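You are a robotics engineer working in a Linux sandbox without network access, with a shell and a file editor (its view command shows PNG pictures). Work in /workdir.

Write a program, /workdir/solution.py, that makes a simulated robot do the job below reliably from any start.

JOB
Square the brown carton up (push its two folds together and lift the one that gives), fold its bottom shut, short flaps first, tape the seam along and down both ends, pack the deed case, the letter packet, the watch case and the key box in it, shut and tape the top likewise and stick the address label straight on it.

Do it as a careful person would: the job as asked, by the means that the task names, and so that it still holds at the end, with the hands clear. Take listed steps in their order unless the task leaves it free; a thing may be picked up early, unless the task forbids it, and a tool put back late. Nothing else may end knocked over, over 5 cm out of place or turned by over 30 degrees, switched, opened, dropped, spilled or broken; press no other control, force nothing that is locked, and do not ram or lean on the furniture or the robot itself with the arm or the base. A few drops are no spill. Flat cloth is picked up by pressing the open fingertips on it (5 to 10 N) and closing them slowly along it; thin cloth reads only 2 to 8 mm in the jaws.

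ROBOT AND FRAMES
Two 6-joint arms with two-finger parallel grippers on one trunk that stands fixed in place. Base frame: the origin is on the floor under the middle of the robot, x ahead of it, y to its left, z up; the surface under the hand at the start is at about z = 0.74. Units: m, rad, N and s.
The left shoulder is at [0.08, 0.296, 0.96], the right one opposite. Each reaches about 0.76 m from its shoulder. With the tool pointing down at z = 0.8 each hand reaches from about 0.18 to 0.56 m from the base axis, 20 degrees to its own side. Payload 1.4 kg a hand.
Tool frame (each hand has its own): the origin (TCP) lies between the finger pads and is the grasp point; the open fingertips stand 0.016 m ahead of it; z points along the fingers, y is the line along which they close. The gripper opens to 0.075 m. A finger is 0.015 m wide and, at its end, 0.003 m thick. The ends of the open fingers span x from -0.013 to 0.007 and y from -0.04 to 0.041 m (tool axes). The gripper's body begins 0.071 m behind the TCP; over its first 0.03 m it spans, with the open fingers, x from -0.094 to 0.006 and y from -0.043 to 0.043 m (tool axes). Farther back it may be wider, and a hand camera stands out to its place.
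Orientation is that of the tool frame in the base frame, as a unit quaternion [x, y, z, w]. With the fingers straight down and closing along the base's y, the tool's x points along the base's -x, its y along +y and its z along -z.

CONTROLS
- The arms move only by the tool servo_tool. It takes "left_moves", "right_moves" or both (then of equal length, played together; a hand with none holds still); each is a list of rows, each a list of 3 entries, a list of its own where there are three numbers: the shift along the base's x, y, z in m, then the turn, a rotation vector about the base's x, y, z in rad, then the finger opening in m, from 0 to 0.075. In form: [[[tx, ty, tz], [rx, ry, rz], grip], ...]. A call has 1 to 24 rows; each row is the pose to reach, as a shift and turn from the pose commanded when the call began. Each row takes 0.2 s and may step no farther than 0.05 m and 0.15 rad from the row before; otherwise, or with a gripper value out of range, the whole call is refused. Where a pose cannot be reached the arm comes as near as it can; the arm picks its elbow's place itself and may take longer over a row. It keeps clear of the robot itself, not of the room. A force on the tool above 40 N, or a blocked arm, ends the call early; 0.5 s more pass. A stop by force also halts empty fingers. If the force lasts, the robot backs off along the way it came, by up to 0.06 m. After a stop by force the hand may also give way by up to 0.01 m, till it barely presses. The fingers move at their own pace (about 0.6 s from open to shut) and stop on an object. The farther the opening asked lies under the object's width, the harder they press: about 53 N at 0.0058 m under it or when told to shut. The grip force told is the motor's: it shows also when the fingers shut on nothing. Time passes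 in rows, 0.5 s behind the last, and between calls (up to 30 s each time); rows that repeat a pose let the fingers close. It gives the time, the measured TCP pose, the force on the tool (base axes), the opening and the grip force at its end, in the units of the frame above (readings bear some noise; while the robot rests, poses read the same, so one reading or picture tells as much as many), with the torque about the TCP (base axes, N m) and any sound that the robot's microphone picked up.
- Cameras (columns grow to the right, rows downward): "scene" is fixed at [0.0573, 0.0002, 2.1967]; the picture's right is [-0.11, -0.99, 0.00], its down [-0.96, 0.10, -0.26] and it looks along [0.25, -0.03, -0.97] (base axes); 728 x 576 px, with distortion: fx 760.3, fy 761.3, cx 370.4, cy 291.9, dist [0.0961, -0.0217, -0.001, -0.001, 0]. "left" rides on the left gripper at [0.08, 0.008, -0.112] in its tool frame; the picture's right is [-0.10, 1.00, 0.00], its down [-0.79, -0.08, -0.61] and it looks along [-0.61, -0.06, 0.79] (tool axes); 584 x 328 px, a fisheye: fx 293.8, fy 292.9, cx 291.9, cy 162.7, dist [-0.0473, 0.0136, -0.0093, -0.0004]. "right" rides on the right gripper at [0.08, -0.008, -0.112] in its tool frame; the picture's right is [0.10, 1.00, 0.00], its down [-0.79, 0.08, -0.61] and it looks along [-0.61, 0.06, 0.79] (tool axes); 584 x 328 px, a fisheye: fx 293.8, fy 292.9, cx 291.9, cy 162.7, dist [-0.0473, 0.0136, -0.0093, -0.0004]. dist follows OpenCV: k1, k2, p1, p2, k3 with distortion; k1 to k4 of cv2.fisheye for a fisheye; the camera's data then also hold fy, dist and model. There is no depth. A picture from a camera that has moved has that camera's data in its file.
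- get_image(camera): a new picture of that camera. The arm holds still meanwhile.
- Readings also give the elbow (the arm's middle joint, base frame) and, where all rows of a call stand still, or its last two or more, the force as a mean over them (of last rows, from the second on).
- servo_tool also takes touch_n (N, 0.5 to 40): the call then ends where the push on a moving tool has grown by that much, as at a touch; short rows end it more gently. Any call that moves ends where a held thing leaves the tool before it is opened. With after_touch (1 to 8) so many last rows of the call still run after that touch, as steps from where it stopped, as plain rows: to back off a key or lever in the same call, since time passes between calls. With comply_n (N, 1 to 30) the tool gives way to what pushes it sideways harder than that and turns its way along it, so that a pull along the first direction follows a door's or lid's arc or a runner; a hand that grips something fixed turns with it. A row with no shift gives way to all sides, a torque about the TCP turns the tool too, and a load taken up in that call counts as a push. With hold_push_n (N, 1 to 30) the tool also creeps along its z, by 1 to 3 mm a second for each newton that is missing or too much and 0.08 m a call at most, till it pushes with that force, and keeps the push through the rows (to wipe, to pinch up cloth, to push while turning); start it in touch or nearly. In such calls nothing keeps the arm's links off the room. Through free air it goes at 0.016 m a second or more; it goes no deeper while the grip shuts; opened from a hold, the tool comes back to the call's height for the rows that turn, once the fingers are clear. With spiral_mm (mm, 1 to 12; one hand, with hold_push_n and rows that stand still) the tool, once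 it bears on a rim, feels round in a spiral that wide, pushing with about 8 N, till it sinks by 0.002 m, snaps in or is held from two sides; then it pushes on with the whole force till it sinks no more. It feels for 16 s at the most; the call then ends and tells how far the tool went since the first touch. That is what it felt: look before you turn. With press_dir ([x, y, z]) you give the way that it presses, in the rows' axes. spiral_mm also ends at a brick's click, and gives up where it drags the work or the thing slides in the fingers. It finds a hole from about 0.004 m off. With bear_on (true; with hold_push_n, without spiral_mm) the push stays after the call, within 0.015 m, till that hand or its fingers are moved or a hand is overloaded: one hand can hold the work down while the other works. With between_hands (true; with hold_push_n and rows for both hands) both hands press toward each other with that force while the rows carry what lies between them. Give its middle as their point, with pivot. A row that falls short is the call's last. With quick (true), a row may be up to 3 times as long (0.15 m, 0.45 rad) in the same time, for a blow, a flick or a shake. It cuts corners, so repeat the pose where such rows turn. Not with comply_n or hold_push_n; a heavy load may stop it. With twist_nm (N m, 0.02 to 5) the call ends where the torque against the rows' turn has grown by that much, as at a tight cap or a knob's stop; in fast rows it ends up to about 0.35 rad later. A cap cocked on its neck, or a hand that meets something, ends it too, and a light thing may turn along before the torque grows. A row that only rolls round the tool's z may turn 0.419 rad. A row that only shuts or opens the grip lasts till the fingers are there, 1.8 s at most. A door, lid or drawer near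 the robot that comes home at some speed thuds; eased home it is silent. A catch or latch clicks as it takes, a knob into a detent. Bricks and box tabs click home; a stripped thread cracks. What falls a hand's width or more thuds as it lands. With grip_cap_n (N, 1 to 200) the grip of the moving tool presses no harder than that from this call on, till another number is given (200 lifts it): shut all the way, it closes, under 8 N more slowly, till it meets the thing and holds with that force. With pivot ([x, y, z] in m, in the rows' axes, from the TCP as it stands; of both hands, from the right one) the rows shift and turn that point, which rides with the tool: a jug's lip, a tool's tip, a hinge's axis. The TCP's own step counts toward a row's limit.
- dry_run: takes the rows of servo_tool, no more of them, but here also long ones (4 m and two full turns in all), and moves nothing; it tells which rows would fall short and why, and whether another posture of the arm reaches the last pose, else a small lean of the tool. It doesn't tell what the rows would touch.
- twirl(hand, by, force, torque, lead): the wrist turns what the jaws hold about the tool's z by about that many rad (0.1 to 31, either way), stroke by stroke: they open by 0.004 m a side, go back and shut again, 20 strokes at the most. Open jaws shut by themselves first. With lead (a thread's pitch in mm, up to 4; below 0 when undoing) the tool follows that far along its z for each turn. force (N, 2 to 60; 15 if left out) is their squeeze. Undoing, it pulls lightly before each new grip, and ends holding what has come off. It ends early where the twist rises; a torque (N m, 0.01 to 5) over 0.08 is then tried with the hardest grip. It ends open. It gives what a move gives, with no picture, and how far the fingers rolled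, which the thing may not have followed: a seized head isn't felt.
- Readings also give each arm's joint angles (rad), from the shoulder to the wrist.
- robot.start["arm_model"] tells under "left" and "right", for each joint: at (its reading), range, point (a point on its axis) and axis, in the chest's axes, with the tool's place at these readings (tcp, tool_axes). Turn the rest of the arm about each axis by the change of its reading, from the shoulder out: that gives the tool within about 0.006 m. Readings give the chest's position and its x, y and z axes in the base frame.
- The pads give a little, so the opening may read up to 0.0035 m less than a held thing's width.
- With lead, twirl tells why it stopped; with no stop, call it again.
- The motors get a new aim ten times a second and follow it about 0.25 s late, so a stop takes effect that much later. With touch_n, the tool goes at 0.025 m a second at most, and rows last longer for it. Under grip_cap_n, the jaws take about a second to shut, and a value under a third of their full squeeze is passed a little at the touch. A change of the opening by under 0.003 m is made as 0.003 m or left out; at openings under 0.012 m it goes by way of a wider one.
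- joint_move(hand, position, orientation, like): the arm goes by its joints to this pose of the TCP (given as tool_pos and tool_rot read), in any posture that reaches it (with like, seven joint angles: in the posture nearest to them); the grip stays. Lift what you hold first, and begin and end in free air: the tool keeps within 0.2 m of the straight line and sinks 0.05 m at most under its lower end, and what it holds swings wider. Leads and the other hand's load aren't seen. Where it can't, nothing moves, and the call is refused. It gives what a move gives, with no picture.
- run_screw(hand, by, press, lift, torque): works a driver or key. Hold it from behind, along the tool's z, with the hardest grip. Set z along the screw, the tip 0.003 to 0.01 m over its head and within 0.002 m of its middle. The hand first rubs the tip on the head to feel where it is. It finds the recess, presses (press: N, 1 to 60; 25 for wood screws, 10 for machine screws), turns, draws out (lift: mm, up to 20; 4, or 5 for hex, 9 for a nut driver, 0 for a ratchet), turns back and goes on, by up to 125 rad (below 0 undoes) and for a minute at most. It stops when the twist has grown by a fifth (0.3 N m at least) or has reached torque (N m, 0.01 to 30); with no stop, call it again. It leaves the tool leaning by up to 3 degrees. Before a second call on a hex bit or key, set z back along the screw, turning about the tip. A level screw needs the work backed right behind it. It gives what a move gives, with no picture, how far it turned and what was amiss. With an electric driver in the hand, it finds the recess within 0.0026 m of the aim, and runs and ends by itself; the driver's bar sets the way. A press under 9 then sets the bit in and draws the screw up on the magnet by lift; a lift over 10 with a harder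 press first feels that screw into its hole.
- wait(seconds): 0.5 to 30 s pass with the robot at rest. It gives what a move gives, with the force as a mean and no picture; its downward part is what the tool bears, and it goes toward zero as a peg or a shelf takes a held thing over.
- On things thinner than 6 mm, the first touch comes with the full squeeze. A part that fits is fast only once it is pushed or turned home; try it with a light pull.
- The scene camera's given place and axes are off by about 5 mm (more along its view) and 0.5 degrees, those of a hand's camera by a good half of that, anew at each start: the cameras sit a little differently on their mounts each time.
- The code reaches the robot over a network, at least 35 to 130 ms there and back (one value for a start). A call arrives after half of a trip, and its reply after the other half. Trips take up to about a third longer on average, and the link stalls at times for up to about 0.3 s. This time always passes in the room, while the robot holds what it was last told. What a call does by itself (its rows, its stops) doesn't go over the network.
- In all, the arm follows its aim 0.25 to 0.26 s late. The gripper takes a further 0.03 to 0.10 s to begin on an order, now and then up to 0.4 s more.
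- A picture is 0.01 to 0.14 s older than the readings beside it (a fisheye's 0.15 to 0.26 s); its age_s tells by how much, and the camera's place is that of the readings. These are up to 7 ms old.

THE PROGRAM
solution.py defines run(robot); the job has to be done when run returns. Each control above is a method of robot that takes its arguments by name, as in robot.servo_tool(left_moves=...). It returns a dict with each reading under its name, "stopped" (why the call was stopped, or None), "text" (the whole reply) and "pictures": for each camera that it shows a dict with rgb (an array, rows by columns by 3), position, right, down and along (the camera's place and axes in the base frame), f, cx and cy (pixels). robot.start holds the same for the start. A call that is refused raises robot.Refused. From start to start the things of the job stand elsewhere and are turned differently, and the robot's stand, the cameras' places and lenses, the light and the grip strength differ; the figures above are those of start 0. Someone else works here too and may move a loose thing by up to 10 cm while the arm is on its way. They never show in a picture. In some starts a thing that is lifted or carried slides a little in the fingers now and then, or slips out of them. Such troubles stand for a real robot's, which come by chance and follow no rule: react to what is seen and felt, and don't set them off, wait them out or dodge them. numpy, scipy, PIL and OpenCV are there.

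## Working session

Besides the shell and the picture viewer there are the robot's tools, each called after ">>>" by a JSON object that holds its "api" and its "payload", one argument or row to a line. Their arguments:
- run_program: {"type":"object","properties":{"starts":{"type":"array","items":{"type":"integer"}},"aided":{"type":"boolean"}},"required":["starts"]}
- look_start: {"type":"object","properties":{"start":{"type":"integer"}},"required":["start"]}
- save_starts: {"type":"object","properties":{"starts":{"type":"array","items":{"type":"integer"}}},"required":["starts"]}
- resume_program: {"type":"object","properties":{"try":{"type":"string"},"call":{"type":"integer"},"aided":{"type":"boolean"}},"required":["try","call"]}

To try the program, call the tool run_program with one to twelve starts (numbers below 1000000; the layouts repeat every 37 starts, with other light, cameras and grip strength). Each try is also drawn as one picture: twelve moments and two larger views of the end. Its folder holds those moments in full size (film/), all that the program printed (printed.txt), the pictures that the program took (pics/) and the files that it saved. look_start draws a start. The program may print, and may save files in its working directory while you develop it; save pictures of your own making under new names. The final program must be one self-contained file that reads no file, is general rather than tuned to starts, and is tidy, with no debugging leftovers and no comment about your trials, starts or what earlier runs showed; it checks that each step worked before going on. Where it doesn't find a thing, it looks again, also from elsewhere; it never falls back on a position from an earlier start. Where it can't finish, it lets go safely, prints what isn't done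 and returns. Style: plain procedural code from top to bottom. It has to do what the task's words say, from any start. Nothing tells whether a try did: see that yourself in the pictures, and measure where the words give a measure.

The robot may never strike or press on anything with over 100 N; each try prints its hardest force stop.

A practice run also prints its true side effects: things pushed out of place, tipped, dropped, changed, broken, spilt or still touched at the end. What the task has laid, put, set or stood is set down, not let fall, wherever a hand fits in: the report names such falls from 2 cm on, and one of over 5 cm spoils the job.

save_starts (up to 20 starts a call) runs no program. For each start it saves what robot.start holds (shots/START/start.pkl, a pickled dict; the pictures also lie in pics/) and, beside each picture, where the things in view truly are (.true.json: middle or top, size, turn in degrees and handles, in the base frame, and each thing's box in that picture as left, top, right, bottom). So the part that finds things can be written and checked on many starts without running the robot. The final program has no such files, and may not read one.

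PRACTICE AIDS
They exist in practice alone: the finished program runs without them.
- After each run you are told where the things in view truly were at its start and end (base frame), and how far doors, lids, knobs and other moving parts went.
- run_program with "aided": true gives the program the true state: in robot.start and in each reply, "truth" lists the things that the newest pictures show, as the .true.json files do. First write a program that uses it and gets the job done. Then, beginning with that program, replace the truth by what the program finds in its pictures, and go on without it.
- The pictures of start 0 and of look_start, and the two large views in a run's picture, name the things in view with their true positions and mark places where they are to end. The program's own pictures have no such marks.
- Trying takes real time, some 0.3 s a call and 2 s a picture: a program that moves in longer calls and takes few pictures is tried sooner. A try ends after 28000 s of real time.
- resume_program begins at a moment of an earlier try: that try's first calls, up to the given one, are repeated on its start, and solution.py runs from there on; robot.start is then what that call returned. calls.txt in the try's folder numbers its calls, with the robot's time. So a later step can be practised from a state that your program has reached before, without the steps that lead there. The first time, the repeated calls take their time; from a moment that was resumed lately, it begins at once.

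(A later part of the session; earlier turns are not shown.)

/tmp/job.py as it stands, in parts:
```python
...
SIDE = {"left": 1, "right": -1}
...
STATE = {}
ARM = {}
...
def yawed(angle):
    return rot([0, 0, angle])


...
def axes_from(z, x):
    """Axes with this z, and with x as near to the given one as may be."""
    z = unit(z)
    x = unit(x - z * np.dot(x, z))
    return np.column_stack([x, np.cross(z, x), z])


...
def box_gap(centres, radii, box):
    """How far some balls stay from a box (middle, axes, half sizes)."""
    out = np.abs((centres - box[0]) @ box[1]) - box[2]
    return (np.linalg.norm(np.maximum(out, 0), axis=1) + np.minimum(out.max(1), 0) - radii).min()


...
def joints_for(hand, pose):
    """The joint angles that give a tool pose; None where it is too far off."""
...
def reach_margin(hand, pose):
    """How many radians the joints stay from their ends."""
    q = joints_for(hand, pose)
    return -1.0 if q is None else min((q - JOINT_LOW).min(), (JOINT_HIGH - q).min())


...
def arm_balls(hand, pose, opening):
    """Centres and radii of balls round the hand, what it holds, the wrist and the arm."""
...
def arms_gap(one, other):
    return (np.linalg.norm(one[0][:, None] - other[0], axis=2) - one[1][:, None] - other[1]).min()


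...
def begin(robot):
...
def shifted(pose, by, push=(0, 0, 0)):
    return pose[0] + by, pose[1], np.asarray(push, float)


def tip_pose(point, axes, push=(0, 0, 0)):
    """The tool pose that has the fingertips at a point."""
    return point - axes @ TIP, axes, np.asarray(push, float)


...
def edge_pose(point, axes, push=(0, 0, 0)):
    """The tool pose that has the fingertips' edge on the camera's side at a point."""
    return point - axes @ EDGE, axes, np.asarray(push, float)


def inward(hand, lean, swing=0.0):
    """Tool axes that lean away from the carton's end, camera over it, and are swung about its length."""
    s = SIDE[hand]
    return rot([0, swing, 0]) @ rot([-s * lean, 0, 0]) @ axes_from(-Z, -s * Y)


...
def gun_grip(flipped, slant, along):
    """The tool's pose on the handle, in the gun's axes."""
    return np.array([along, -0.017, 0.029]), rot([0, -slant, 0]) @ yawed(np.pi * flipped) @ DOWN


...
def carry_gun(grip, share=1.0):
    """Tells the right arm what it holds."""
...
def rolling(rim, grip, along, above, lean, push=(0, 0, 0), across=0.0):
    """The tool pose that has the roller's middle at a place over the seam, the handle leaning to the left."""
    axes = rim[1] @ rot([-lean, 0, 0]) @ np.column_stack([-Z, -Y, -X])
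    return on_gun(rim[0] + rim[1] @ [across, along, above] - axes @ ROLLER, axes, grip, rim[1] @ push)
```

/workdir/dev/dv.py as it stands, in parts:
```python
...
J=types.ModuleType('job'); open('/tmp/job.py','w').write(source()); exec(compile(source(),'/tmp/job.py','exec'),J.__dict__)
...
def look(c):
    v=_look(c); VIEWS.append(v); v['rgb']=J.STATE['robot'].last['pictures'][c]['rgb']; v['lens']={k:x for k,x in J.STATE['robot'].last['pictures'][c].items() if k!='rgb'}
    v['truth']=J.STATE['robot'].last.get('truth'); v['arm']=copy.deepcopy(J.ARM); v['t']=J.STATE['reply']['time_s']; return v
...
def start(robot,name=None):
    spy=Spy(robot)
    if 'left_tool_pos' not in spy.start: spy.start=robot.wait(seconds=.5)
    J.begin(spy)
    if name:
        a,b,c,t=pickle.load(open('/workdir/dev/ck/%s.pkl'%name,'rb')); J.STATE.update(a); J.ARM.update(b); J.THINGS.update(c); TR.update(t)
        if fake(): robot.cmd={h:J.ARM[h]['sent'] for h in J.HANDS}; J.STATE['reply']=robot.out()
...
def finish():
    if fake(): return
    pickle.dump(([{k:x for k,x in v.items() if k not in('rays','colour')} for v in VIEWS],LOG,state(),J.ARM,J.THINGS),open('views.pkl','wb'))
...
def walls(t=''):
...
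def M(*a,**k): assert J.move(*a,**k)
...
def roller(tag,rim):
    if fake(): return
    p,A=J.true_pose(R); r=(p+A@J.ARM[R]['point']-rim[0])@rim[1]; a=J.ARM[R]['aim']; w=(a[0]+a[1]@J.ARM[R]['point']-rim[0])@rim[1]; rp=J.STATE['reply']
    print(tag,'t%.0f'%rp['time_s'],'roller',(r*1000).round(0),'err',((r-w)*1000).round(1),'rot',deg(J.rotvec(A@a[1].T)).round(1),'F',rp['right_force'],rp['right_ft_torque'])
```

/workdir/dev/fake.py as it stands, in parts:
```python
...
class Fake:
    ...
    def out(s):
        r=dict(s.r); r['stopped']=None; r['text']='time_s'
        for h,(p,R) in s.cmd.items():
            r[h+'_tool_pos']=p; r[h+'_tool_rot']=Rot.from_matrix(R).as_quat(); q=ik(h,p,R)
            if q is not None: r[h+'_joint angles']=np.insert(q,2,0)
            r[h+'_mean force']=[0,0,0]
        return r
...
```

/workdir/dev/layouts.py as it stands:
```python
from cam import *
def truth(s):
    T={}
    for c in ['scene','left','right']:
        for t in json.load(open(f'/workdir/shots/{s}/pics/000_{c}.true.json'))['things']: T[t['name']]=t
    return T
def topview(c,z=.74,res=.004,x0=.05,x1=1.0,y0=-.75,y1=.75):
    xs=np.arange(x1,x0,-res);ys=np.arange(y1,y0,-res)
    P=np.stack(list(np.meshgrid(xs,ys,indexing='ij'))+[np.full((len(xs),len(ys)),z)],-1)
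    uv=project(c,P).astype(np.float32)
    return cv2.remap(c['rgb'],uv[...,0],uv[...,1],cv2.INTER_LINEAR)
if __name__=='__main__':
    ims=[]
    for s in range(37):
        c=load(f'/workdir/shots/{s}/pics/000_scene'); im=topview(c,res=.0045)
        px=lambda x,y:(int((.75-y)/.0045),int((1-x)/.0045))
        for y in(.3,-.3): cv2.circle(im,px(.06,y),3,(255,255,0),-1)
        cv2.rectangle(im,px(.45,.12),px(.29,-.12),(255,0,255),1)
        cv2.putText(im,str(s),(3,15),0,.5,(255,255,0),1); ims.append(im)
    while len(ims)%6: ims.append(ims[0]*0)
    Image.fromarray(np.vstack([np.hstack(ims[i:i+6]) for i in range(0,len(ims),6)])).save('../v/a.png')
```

View /workdir/start0/pics/000_scene.png

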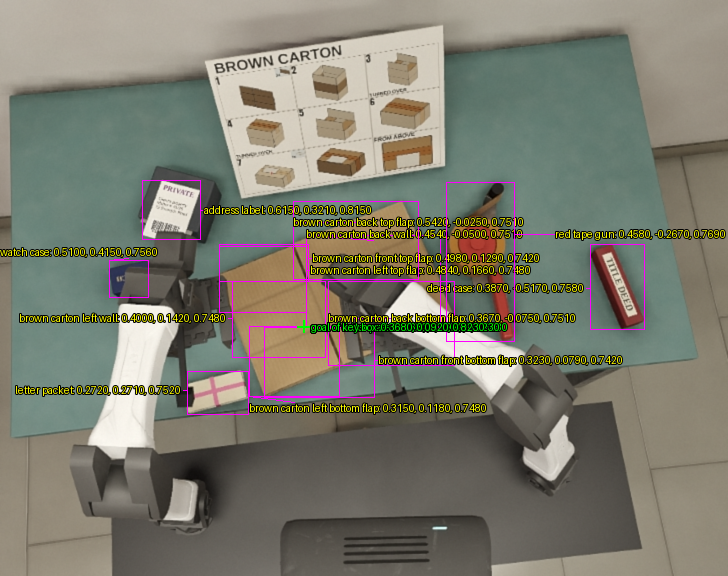

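View /workdir/runs/059_start19/film.png

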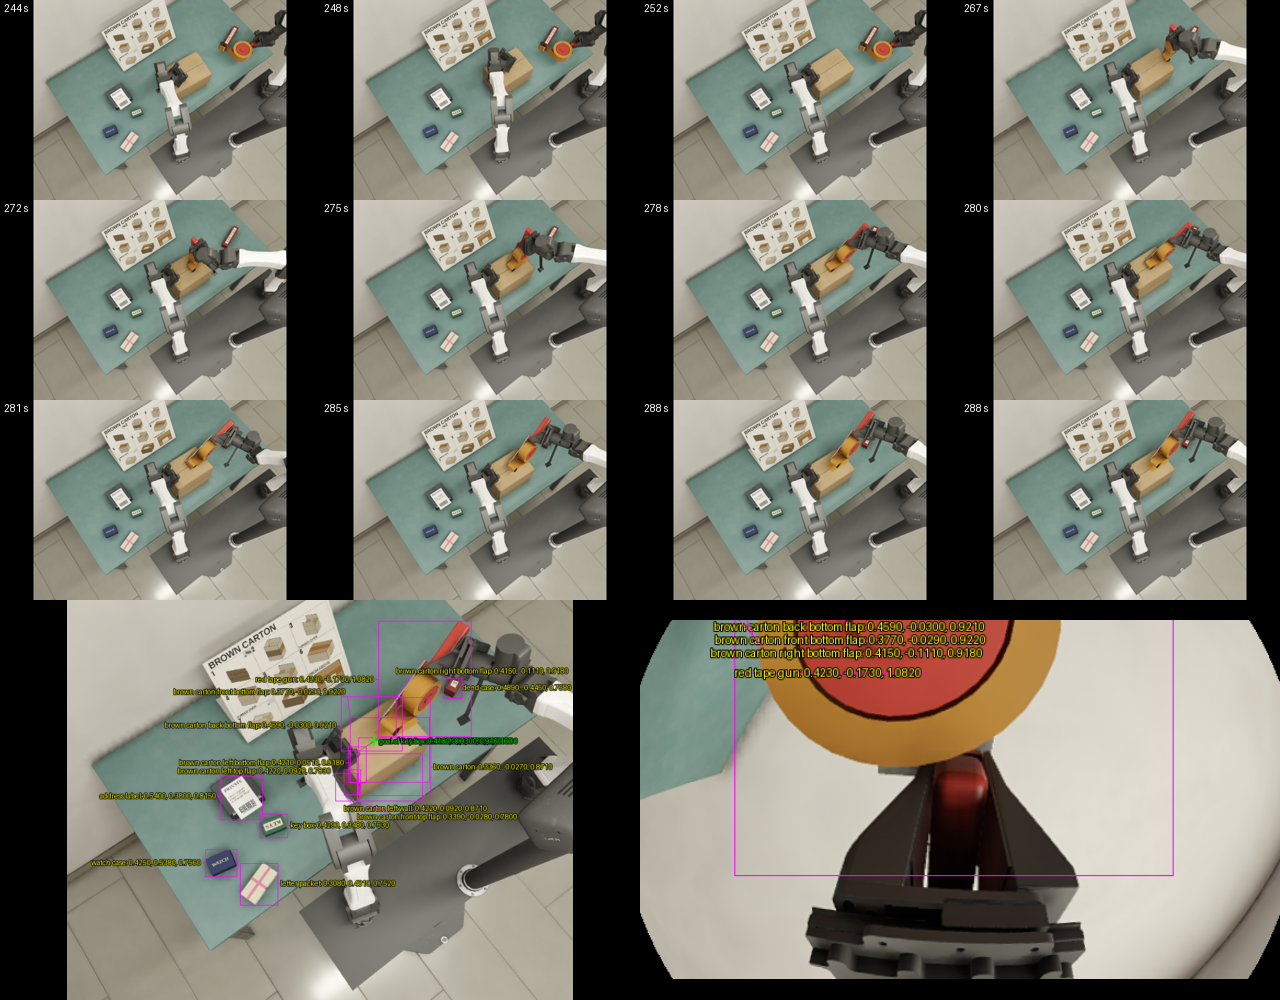

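```bash
cd /workdir; cat > solution.py <<'E'
import sys; sys.path.insert(0,'/workdir/dev')
from dv import *
def run(robot):
    start(robot,'half19')
    try:
        g=J.gun_grip(1,-.1,-.04); rim=J.STATE['rim']
        G=lambda s,dz,al,F=(0,0,0):J.rolling(rim,g,s,dz,al,F)
        a=J.ARM[L]['aim']; M({L:[J.shifted(a,.02*Z),J.shifted(a,.05*Z+.15*Y)]},.015)
        s=.032
        for al in (-.2,-.35,-.5,-.6,-.7,-.78):
            M({R:[G(s,.012,al,-8*Z)]},.008,.05); M({R:[G(s+.014,.012,al,-8*Z)]},.005); s+=.014; roller(al,rim)
        M({R:[G(s,.03,-.7),G(s,.11,-.3),G(s-.2,.08,-.3)]},.012); walls(); J.look(L)
    except (J.Trouble,AssertionError) as e: print(e); walls('end')
    finally: finish()
E
python dev/fake.py 19
```

```text
time 26.2
```

>>> {"api": "resume_program", "payload": {
  "try": "062_start19",
  "call": 182,
  "aided": true
}}

```text
start 19: the program ran to its end; ended at 304 s after 17 calls; force stops 0; side effects: cp gun is still touched; picture: runs/066_start19/film.png
truly, at the start (base frame, m): brown carton middle [0.45, 0.122, 0.742], turned -94.0 degrees; deed case middle [0.489, -0.445, 0.758], turned 113.0 degrees; brown carton inside top [0.405, 0.125, 0.823], turned -94.0 degrees; letter packet middle [0.308, 0.481, 0.752], turned 110.0 degrees; watch case middle [0.425, 0.538, 0.756], turned -101.0 degrees; key box middle [0.429, 0.348, 0.753], turned 77.0 degrees; address label middle [0.54, 0.38, 0.815], turned -90.0 degrees; brown carton back bottom flap middle [0.348, -0.031, 0.751], turned to 0.0 degrees (shut 90.0, open 0.0); brown carton front bottom flap middle [0.359, 0.128, 0.742], turned to 0.0 degrees (shut 90.0, open 0.0); brown carton back wall middle [0.439, -0.037, 0.751], turned to 178.0 degrees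 (shut 90.0, open 0.0); brown carton left bottom flap middle [0.365, 0.168, 0.748], turned to 0.0 degrees (shut 90.0, open 0.0); brown carton left wall middle [0.453, 0.162, 0.748], turned to 2.0 degrees (shut 90.0, open 0.0); label feeder middle [0.566, 0.38, 0.777], turned -90.0 degrees; brown carton back top flap middle [0.53, -0.043, 0.751], turned to 0.0 degrees (shut 90.0, open 0.0); brown carton left top flap middle [0.54, 0.157, 0.748], turned to 0.0 degrees (shut 90.0, open 0.0); brown carton front top flap middle [0.541, 0.116, 0.742], turned to 0.0 degrees (shut 90.0, open 0.0)
truly, at the end (base frame, m): brown carton middle [0.341, -0.028, 0.871], turned -92.0 degrees; deed case middle [0.489, -0.445, 0.758], turned 113.0 degrees; brown carton inside top [0.423, -0.031, 0.916], turned -92.0 degrees; letter packet middle [0.308, 0.481, 0.752], turned 110.0 degrees; watch case middle [0.425, 0.538, 0.756], turned -101.0 degrees; key box middle [0.429, 0.348, 0.753], turned 77.0 degrees; address label middle [0.54, 0.38, 0.815], turned -90.0 degrees; red tape gun middle [0.429, -0.198, 1.132], turned 87.0 degrees; brown carton left wall middle [0.427, 0.092, 0.871], turned to 90.3 degrees (shut 90.0, open 0.0); brown carton left bottom flap middle [0.426, 0.051, 0.918], turned to 90.0 degrees (shut 90.0, open 0.0); brown carton left top flap middle [0.427, 0.092, 0.784], turned to 0.0 degrees (shut 90.0, open 0.0); brown carton right bottom flap middle [0.42, -0.111, 0.918], turned to 90.0 degrees (shut 90.0, open 0.0); brown carton front bottom flap middle [0.382, -0.029, 0.922], turned to 90.3 degrees (shut 90.0, open 0.0); brown carton back bottom flap middle [0.464, -0.031, 0.922], turned to 90.2 degrees (shut 90.0, open 0.0); label feeder middle [0.566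, 0.38, 0.777], turned -90.0 degrees; brown carton back wall middle [0.505, -0.032, 0.871], turned to 89.7 degrees (shut 90.0, open 0.0)
truly, parts that move: brown carton back bottom flap turns from 90 (shut) to 0 (open) degrees: 0 at the start, 0 to 90.3 on the way, 90.2 at the end; brown carton front bottom flap turns from 90 (shut) to 0 (open) degrees: 0 at the start, 0 to 90.3 on the way, 90.3 at the end; brown carton back wall turns from 90 (shut) to 0 (open) degrees: 178 at the start, 89.7 to 178 on the way, 89.7 at the end; brown carton left bottom flap turns from 90 (shut) to 0 (open) degrees: 0 at the start, 0 to 90 on the way, 90 at the end; brown carton left wall turns from 90 (shut) to 0 (open) degrees: 2 at the start, 2 to 90.4 on the way, 90.3 at the end; brown carton back top flap turns from 90 (shut) to 0 (open) degrees: 0 at the start, 0 to 3.9 on the way, 3.9 at the end; brown carton left top flap turns from 90 (shut) to 0 (open) degrees: 0 at the start, 0 to 0 on the way, 0 at the end; brown carton front top flap turns from 90 (shut) to 0 (open) degrees: 0 at the start, 0 to 4.8 on the way, 4.8 at the end
   NOTE t283 heard: rip
   NOTE t284 heard: rip
-0.2 t284 roller [-2. 38.  5.] err [-1.5 -7.5 -6.9] rot [-1.9  0.8 -0.5] F [-1.2, -1.6, 3.7] [0.4, 0.11, 0.06]
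-0.35 t286 roller [-1. 52.  5.] err [-1.1 -7.6 -7. ] rot [-1.8  0.8 -0.3] F [0.0, -0.7, 3.9] [0.65, -0.01, -0.02]
   NOTE t289 heard: rip
-0.5 t289 roller [-1. 69.  4.] err [-1.1 -5.3 -7.5] rot [-1.3  0.8 -0.2] F [0.3, -1.6, 3.3] [0.69, 0.05, -0.01]
   NOTE t291 heard: rip
-0.6 t291 roller [ 0. 82.  3.] err [ 0.3 -5.8 -8.6] rot [-1.4  0.9 -0.5] F [-0.4, -1.5, 3.8] [0.78, 0.09, 0.0]
-0.7 t294 roller [-0. 97.  4.] err [-0.4 -4.8 -7.6] rot [-1.3  0.9 -0.2] F [-0.7, -1.4, 3.8] [0.94, 0.11, 0.02]
-0.78 t296 roller [  5. 101.   3.] err [  5.4 -14.9  -9.1] rot [-4.3 -0.2 -1.4] F [-0.5, -4.1, 10.3] [0.05, 0.38, 0.05]
   NOTE t300 heard: snap
 t304 [0.4, -0.2, 1.0] [0.8, 0.5, -3.1] a [90.3] l[0.427, 0.092, 0.871] b[0.505, -0.032, 0.871] lb 90 rb 90 fb 90 bb 90
```

```bash
cd /workdir; ls runs/066_start19/pics | tail -3; python - <<'E'
from PIL import Image
import glob
fs=sorted(glob.glob('/workdir/runs/066_start19/pics/*.png'))[-2:]
a=Image.open(fs[0]).crop((260,220,460,360)).resize((800,560),Image.LANCZOS); b=Image.open(fs[1])
W=Image.new('RGB',(1384,560)); W.paste(a,(0,0)); W.paste(b,(800,0)); W.save('/workdir/v/a.png')
E
```

```text
241_scene.png
242_left.json
242_left.png
```

View /workdir/v/a.png

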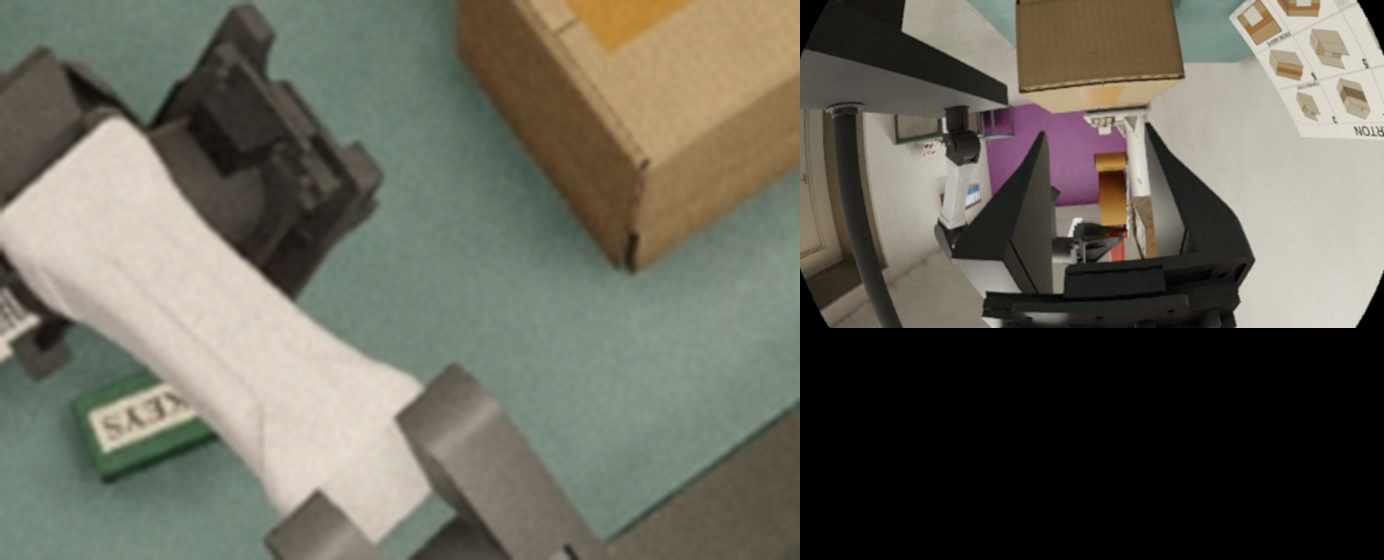

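```bash
cd /workdir; cat > /tmp/s2.py <<'E'
import sys; sys.path.insert(0,'/workdir/dev')
from dv import *
import fake as F
from scipy.optimize import differential_evolution as DE
J.begin(F.Fake(19))
zt=float(sys.argv[1])
def lpose(rim,x,y,az,tilt,roll):
    o=np.array([np.cos(az),np.sin(az),0]); return J.tip_pose(rim[0]+rim[1]@[x,y,0],rim[1]@J.axes_from(-Z*np.cos(tilt)-o*np.sin(tilt),o)@J.yawed(roll))
def score(v,yaw,show=False):
    cx,cy,beta,x,y,az,tilt,roll=v
    g=J.gun_grip(1,beta,-.04); J.carry_gun(g); rim=(np.array([cx,cy,zt]),J.yawed(rad(yaw))); T=[]; B=[]
    for a in ((.135,-.045,.97),(.145,.02,.9),(-.145,-.045,0),(-.135,.02,0)):
        p=J.rolling(rim,g,*a); q=J.joints_for(R,p)
        if q is None: return 1+cx+abs(cy+.2)
        b=J.arm_balls(R,p,.022); B.append(b)
        T+=[.3*min((q-J.JOINT_LOW).min(),(J.JOINT_HIGH-q).min(),q[2]-.45),J.box_gap(*b,J.MOUNTING_PLATE)+.03]
    p=lpose(rim,x,y,az,tilt,roll); b=J.arm_balls(L,p,0)
    U=[.3*J.reach_margin(L,p),J.arms_gap(b,B[0]),J.arms_gap(b,B[1]),J.box_gap(b[0][4:],b[1][4:],(rim[0]-.1*Z,rim[1],np.array([.083,.123,.1])))*3+.04,J.box_gap(*b,J.MOUNTING_PLATE)+.03]
    if show: print(zt,'yaw',yaw,np.round(v,2),'R %.3f'%min(T),np.round(U,3))
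    return -min(T+U)
for yaw in (0,15,30,45,70,90):
    r=DE(score,[(.34,.52),(-.25,.1),(-.1,.5),(-.07,.07),(-.1,.1),(-1,4),(0,1.4),(-3.2,3.2)],args=(yaw,),maxiter=60,popsize=14,seed=1,polish=False); score(r.x,yaw,True)
E
(timeout 550 python /tmp/s2.py .923 > /tmp/o1 &  timeout 550 python /tmp/s2.py .846 > /tmp/o2; wait); cat /tmp/o1 /tmp/o2
```

```text
0.923 yaw 0 [ 0.41 -0.03 -0.09 -0.06  0.06  3.68  0.49 -0.47] R 0.033 [0.056 0.044 0.031 0.117 0.115]
0.923 yaw 15 [ 0.46  0.03 -0.1  -0.07  0.04  3.2   0.72 -0.05] R 0.035 [0.222 0.041 0.023 0.115 0.101]
0.923 yaw 30 [ 0.34 -0.25  0.25  0.07  0.07  0.6   1.34 -2.21] R 0.081 [0.078 0.068 0.069 0.074 0.089]
0.923 yaw 45 [ 0.38 -0.22  0.46  0.07  0.02  0.55  1.12 -0.49] R 0.097 [0.172 0.101 0.097 0.096 0.096]
0.923 yaw 70 [ 0.42 -0.03  0.33  0.07 -0.03  0.74  0.95 -0.17] R 0.092 [0.28  0.112 0.104 0.1   0.115]
0.923 yaw 90 [ 0.41  0.09 -0.1   0.04 -0.05  0.45  0.41 -0.05] R 0.077 [0.174 0.124 0.108 0.125 0.112]
0.846 yaw 0 [ 0.44 -0.03 -0.08 -0.06 -0.01  2.73  0.3  -1.11] R 0.049 [0.181 0.053 0.047 0.113 0.108]
0.846 yaw 15 [ 0.52  0.02 -0.09 -0.07  0.06  3.3   0.55 -0.02] R 0.049 [0.246 0.06  0.048 0.122 0.108]
0.846 yaw 30 [ 0.44 -0.25  0.15  0.07  0.09  0.78  1.36 -2.57] R 0.054 [0.057 0.052 0.05  0.052 0.073]
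0.846 yaw 45 [ 0.51 -0.22  0.33  0.07  0.05  0.78  1.31 -0.78] R 0.077 [0.153 0.078 0.077 0.079 0.078]
0.846 yaw 70 [ 0.52  0.05  0.06  0.07  0.07  0.24  1.12 -1.39] R 0.056 [0.118 0.063 0.067 0.078 0.087]
0.846 yaw 90 [ 0.42  0.05  0.17 -0.02 -0.04  2.26  0.29  0.52] R 0.026 [0.077 0.059 0.059 0.121 0.088]
```

```bash
cd /workdir; cat > /tmp/s3.py <<'E'
import sys; sys.path.insert(0,'/workdir/dev')
from dv import *
import fake as F, itertools
J.begin(F.Fake(19))
def best(h,c,top,half,a,b):
    s=J.SIDE[h]; out=[]
    for lean,sw in itertools.product(np.arange(.1,1.3,.15),np.arange(-.9,.91,.3)):
        m=9
        for yaw in np.linspace(rad(a),rad(b),4):
            A=J.yawed(yaw); p=J.edge_pose(c+A@[0,s*half,0],A@J.inward(h,lean,sw)); B=J.arm_balls(h,p,.06)
            m=min(m,J.reach_margin(h,p),(J.joints_for(h,p)[2]-.4) if J.joints_for(h,p) is not None else -1,5*J.box_gap(*B,J.MOUNTING_PLATE))
        out.append((round(float(m),2),round(float(lean),2),round(float(sw),1)))
    return max(out)
for z,top in((.87,.922),(.81,.845)):
  for cx,cy in((.40,0),(.43,0),(.43,-.08),(.46,0)):
    for half,a,b in((.123,0,45),(.083,-45,45),(.123,-45,0),(.083,-60,60),(.123,-30,30)):
        print(z,cx,cy,half,a,b,[best(h,np.array([cx,cy,z]),top,half,a,b) for h in J.HANDS])
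E
python /tmp/s3.py
```

```text
0.87 0.4 0 0.123 0 45 [(-0.33, 1.0, -0.9), (0.32, 0.55, -0.6)]
0.87 0.4 0 0.083 -45 45 [(-0.3, 1.0, -0.9), (-0.3, 1.0, -0.9)]
0.87 0.4 0 0.123 -45 0 [(0.32, 0.55, -0.6), (-0.33, 1.0, -0.9)]
0.87 0.4 0 0.083 -60 60 [(-0.33, 0.25, -0.9), (-0.33, 0.25, -0.9)]
0.87 0.4 0 0.123 -30 30 [(-0.08, 0.85, -0.9), (-0.08, 0.85, -0.9)]
0.87 0.43 0 0.123 0 45 [(-0.25, 1.0, -0.9), (0.34, 0.4, -0.9)]
0.87 0.43 0 0.083 -45 45 [(-0.36, 0.85, -0.9), (-0.36, 0.85, -0.9)]
0.87 0.43 0 0.123 -45 0 [(0.34, 0.4, -0.9), (-0.25, 1.0, -0.9)]
0.87 0.43 0 0.083 -60 60 [(-0.41, 0.1, -0.9), (-0.41, 0.1, -0.9)]
0.87 0.43 0 0.123 -30 30 [(-0.05, 0.85, -0.9), (-0.05, 0.85, -0.9)]
0.87 0.43 -0.08 0.123 0 45 [(-0.27, 1.15, -0.9), (0.38, 0.1, -0.6)]
0.87 0.43 -0.08 0.083 -45 45 [(-0.49, 0.85, -0.9), (-0.2, 0.85, -0.9)]
0.87 0.43 -0.08 0.123 -45 0 [(0.26, 0.7, -0.9), (-0.2, 0.85, -0.9)]
0.87 0.43 -0.08 0.083 -60 60 [(-0.43, 0.25, -0.9), (-0.47, 0.1, -0.9)]
0.87 0.43 -0.08 0.123 -30 30 [(-0.13, 1.0, -0.9), (0.05, 0.85, -0.6)]
0.87 0.46 0 0.123 0 45 [(-0.21, 1.0, -0.9), (0.32, 0.4, -0.9)]
0.87 0.46 0 0.083 -45 45 [(-0.44, 0.7, -0.9), (-0.44, 0.7, -0.9)]
0.87 0.46 0 0.123 -45 0 [(0.32, 0.4, -0.9), (-0.21, 1.0, -0.9)]
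0.87 0.46 0 0.083 -60 60 [(-0.41, 0.1, -0.9), (-0.41, 0.1, -0.9)]
0.87 0.46 0 0.123 -30 30 [(0.01, 1.0, -0.9), (0.01, 1.0, -0.9)]
0.81 0.4 0 0.123 0 45 [(-0.53, 0.25, 0.9), (0.3, 0.4, -0.6)]
0.81 0.4 0 0.083 -45 45 [(-0.42, 1.0, -0.9), (-0.42, 1.0, -0.9)]
0.81 0.4 0 0.123 -45 0 [(0.3, 0.4, -0.6), (-0.53, 0.25, 0.9)]
0.81 0.4 0 0.083 -60 60 [(-0.33, 0.25, -0.9), (-0.33, 0.25, -0.9)]
0.81 0.4 0 0.123 -30 30 [(-0.24, 0.7, -0.9), (-0.24, 0.7, -0.9)]
0.81 0.43 0 0.123 0 45 [(-0.37, 0.85, -0.9), (0.3, 0.4, -0.6)]
0.81 0.43 0 0.083 -45 45 [(-0.36, 0.85, -0.9), (-0.36, 0.85, -0.9)]
0.81 0.43 0 0.123 -45 0 [(0.3, 0.4, -0.6), (-0.37, 0.85, -0.9)]
0.81 0.43 0 0.083 -60 60 [(-0.41, 0.1, -0.9), (-0.41, 0.1, -0.9)]
0.81 0.43 0 0.123 -30 30 [(-0.12, 0.7, -0.9), (-0.12, 0.7, -0.9)]
0.81 0.43 -0.08 0.123 0 45 [(-0.37, 1.0, -0.9), (0.36, 0.1, -0.6)]
0.81 0.43 -0.08 0.083 -45 45 [(-0.49, 0.85, -0.9), (-0.31, 0.7, -0.9)]
0.81 0.43 -0.08 0.123 -45 0 [(0.23, 0.7, -0.9), (-0.28, 0.1, 0.6)]
0.81 0.43 -0.08 0.083 -60 60 [(-0.43, 0.25, -0.9), (-0.47, 0.1, -0.9)]
0.81 0.43 -0.08 0.123 -30 30 [(-0.19, 0.85, -0.9), (0.0, 0.7, -0.6)]
0.81 0.46 0 0.123 0 45 [(-0.31, 0.85, -0.9), (0.31, 0.25, -0.9)]
0.81 0.46 0 0.083 -45 45 [(-0.44, 0.7, -0.9), (-0.44, 0.7, -0.9)]
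0.81 0.46 0 0.123 -45 0 [(0.31, 0.25, -0.9), (-0.31, 0.85, -0.9)]
0.81 0.46 0 0.083 -60 60 [(-0.41, 0.1, -0.9), (-0.41, 0.1, -0.9)]
0.81 0.46 0 0.123 -30 30 [(-0.08, 0.7, -0.9), (-0.08, 0.7, -0.9)]
```

```bash
cd /workdir/dev; python layouts.py; python - <<'E'
from layouts import *
for s in range(37):
    T=truth(s); f=lambda n:'%.2f %5.2f %4.0f'%(*T[n]['centre'][:2],T[n]['yaw']) if n in T else ' '*15
    print('%2d'%s,' | '.join(f(n) for n in('brown carton','red tape gun','deed case','letter packet','watch case','key box','address label')), [ (n,t['centre'][:2]) for n,t in T.items() if 'carton' not in n and n not in('red tape gun','deed case','letter packet','watch case','key box','address label','label feeder') and 'goal' not in n])
E
```

```text
 0 0.41  0.10  -74 | 0.46 -0.27    2 | 0.39 -0.52 -169 | 0.27  0.27  -82 | 0.51  0.41   96 | 0.40  0.36   18 | 0.61  0.32 -112 []
 1                 | 0.54 -0.28   -5 | 0.57 -0.41  164 | 0.36  0.34  -49 | 0.50  0.42  109 | 0.50  0.28  133 | 0.63  0.28 -115 []
 2                 |                 | 0.57 -0.47  -89 | 0.45  0.28  -26 | 0.38  0.46 -155 | 0.69  0.18 -110 | 0.60  0.39 -121 []
 3 0.47  0.04  -90 |                 | 0.53 -0.53   45 | 0.38  0.30 -106 | 0.47  0.43   66 | 0.65  0.09 -161 | 0.59  0.28  -90 []
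 4 0.47  0.04  -90 | 0.50 -0.35    5 | 0.45 -0.54  128 | 0.46  0.42  -90 | 0.56  0.40  126 | 0.33  0.32   23 | 0.59  0.28  -90 []
 5 0.32  0.05  -73 | 0.41 -0.31  -16 | 0.34 -0.48  -20 | 0.33  0.34   70 | 0.45  0.48 -164 | 0.46  0.27  -80 | 0.56  0.34  -99 []
 6 0.49 -0.00  -72 |                 | 0.51 -0.53 -158 | 0.34  0.19  -65 | 0.51  0.42  107 | 0.46  0.29   99 | 0.63  0.28 -112 []
 7 0.48  0.15  -69 | 0.59 -0.22   21 | 0.53 -0.46   14 | 0.47  0.37   34 | 0.45  0.50  -46 | 0.64  0.29   50 | 0.73  0.35  -85 []
 8 0.49  0.20 -103 | 0.56 -0.17   12 | 0.64 -0.36 -175 | 0.40  0.41  -43 | 0.62  0.59  -44 | 0.42  0.53 -173 | 0.69  0.44 -107 []
 9 0.45  0.01  -64 | 0.47 -0.35    1 | 0.49 -0.53 -163 | 0.44  0.27 -125 | 0.45  0.39    7 | 0.68 -0.00  156 | 0.58  0.28  -90 []
10 0.34  0.17  -86 | 0.43 -0.17   13 | 0.32 -0.37   10 | 0.31  0.37  112 | 0.35  0.52  170 | 0.56  0.21  -72 | 0.46  0.47  -91 []
11 0.37  0.17  -84 |                 | 0.65 -0.39  168 | 0.38  0.39  106 | 0.39  0.55  -64 | 0.50  0.36  -74 | 0.60  0.36 -109 []
12 0.42 -0.01  -90 | 0.45 -0.40    5 | 0.50 -0.57  -42 | 0.40  0.23    8 | 0.30  0.35  110 | 0.49  0.37    4 | 0.54  0.23  -90 []
13 0.38  0.09  -90 |                 | 0.41 -0.47  164 | 0.26  0.28 -104 | 0.34  0.49   81 | 0.37  0.26  -87 | 0.49  0.33  -90 []
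14                 | 0.48 -0.33    8 | 0.35 -0.55   80 | 0.31  0.26 -167 | 0.41  0.35    1 | 0.64  0.01 -145 | 0.56  0.23 -101 []
15                 | 0.53 -0.21   16 | 0.46 -0.43 -162 | 0.41  0.41  -40 | 0.74  0.25  -52 | 0.56  0.33 -179 | 0.60  0.45  -82 []
16                 | 0.46 -0.27    5 | 0.45 -0.43 -170 | 0.34  0.36   -3 | 0.38  0.47  137 | 0.26  0.45 -103 | 0.53  0.41  -78 []
17 0.34  0.02  -93 |                 | 0.44 -0.56  -26 | 0.29  0.23 -148 | 0.49  0.40 -105 | 0.28  0.37   29 | 0.47  0.20  -64 []
18                 |                 | 0.54 -0.48  -86 | 0.49  0.43   66 | 0.62  0.45 -100 | 0.39  0.33 -172 | 0.64  0.33  -90 []
19 0.45  0.12  -94 |                 | 0.49 -0.45  113 | 0.31  0.48  110 | 0.42  0.54 -101 | 0.43  0.35   77 | 0.54  0.38  -90 []
20 0.38  0.05  -73 |                 | 0.39 -0.47  140 | 0.31  0.37    0 | 0.47  0.49  173 | 0.29  0.28   -2 | 0.57  0.33 -125 []
21                 | 0.50 -0.25    5 | 0.41 -0.42  107 | 0.39  0.38  -87 | 0.49  0.52 -169 | 0.48  0.31   27 | 0.59  0.38  -90 []
22                 | 0.39 -0.19   -7 | 0.42 -0.41 -120 | 0.26  0.46 -100 | 0.40  0.45   68 | 0.56  0.28   96 | 0.51  0.46  -98 []
23                 | 0.62 -0.22    7 | 0.63 -0.47  -47 | 0.43  0.45   48 | 0.55  0.53  -94 | 0.58  0.34  161 | 0.71  0.37  -75 []
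24 0.48  0.20 -104 | 0.53 -0.26  -16 | 0.45 -0.45  127 | 0.36  0.40 -144 | 0.48  0.40 -161 | 0.67  0.12 -179 | 0.67  0.35  -69 []
25 0.49  0.04  -88 |                 | 0.61 -0.49  108 | 0.45  0.34   67 | 0.65  0.45  148 | 0.71 -0.06  -74 | 0.66  0.27 -100 []
26 0.42  0.03  -93 |                 | 0.41 -0.56  124 | 0.23  0.20   82 | 0.29  0.43  153 | 0.38  0.24  -42 | 0.52  0.26  -64 []
27                 | 0.60 -0.19    9 | 0.53 -0.34   15 | 0.44  0.56   65 | 0.62  0.57 -136 | 0.37  0.36   71 | 0.73  0.40  -79 []
28 0.36  0.07  -87 |                 | 0.46 -0.48   10 | 0.35  0.30  -90 | 0.45  0.29    8 | 0.36  0.49   20 | 0.61  0.31  -59 []
29 0.45  0.05  -99 | 0.40 -0.35    5 | 0.41 -0.56  -30 | 0.24  0.29 -177 | 0.31  0.44 -130 | 0.44  0.40   62 | 0.49  0.28  -90 []
30                 | 0.44 -0.28    5 | 0.44 -0.50  -52 | 0.31  0.31  -99 | 0.55  0.49   64 | 0.42  0.26  -21 | 0.55  0.34  -73 []
31                 |                 | 0.53 -0.45  170 | 0.37  0.32  -35 | 0.45  0.45  118 | 0.60  0.45   60 | 0.61  0.31  -95 []
32 0.33  0.07  -73 |                 | 0.37 -0.46  150 | 0.30  0.36   19 | 0.32  0.51  -39 | 0.35  0.27  -16 | 0.53  0.33  -84 []
33 0.45 -0.04  -87 | 0.53 -0.39   -2 | 0.36 -0.52   -4 | 0.32  0.18  -67 | 0.35  0.32   85 | 0.43  0.20  -80 | 0.57  0.21 -104 []
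34                 | 0.50 -0.30    5 | 0.54 -0.43  176 | 0.37  0.30  -16 | 0.49  0.48 -139 | 0.66  0.18 -114 | 0.59  0.33  -90 []
35                 | 0.45 -0.40    5 | 0.46 -0.57  143 | 0.31  0.28 -116 | 0.43  0.40  -21 | 0.42  0.22  -23 | 0.54  0.23  -90 []
36                 | 0.51 -0.21   -5 | 0.47 -0.37  -39 | 0.29  0.43 -104 | 0.30  0.59   78 | 0.40  0.41  -67 | 0.58  0.43  -61 []
```

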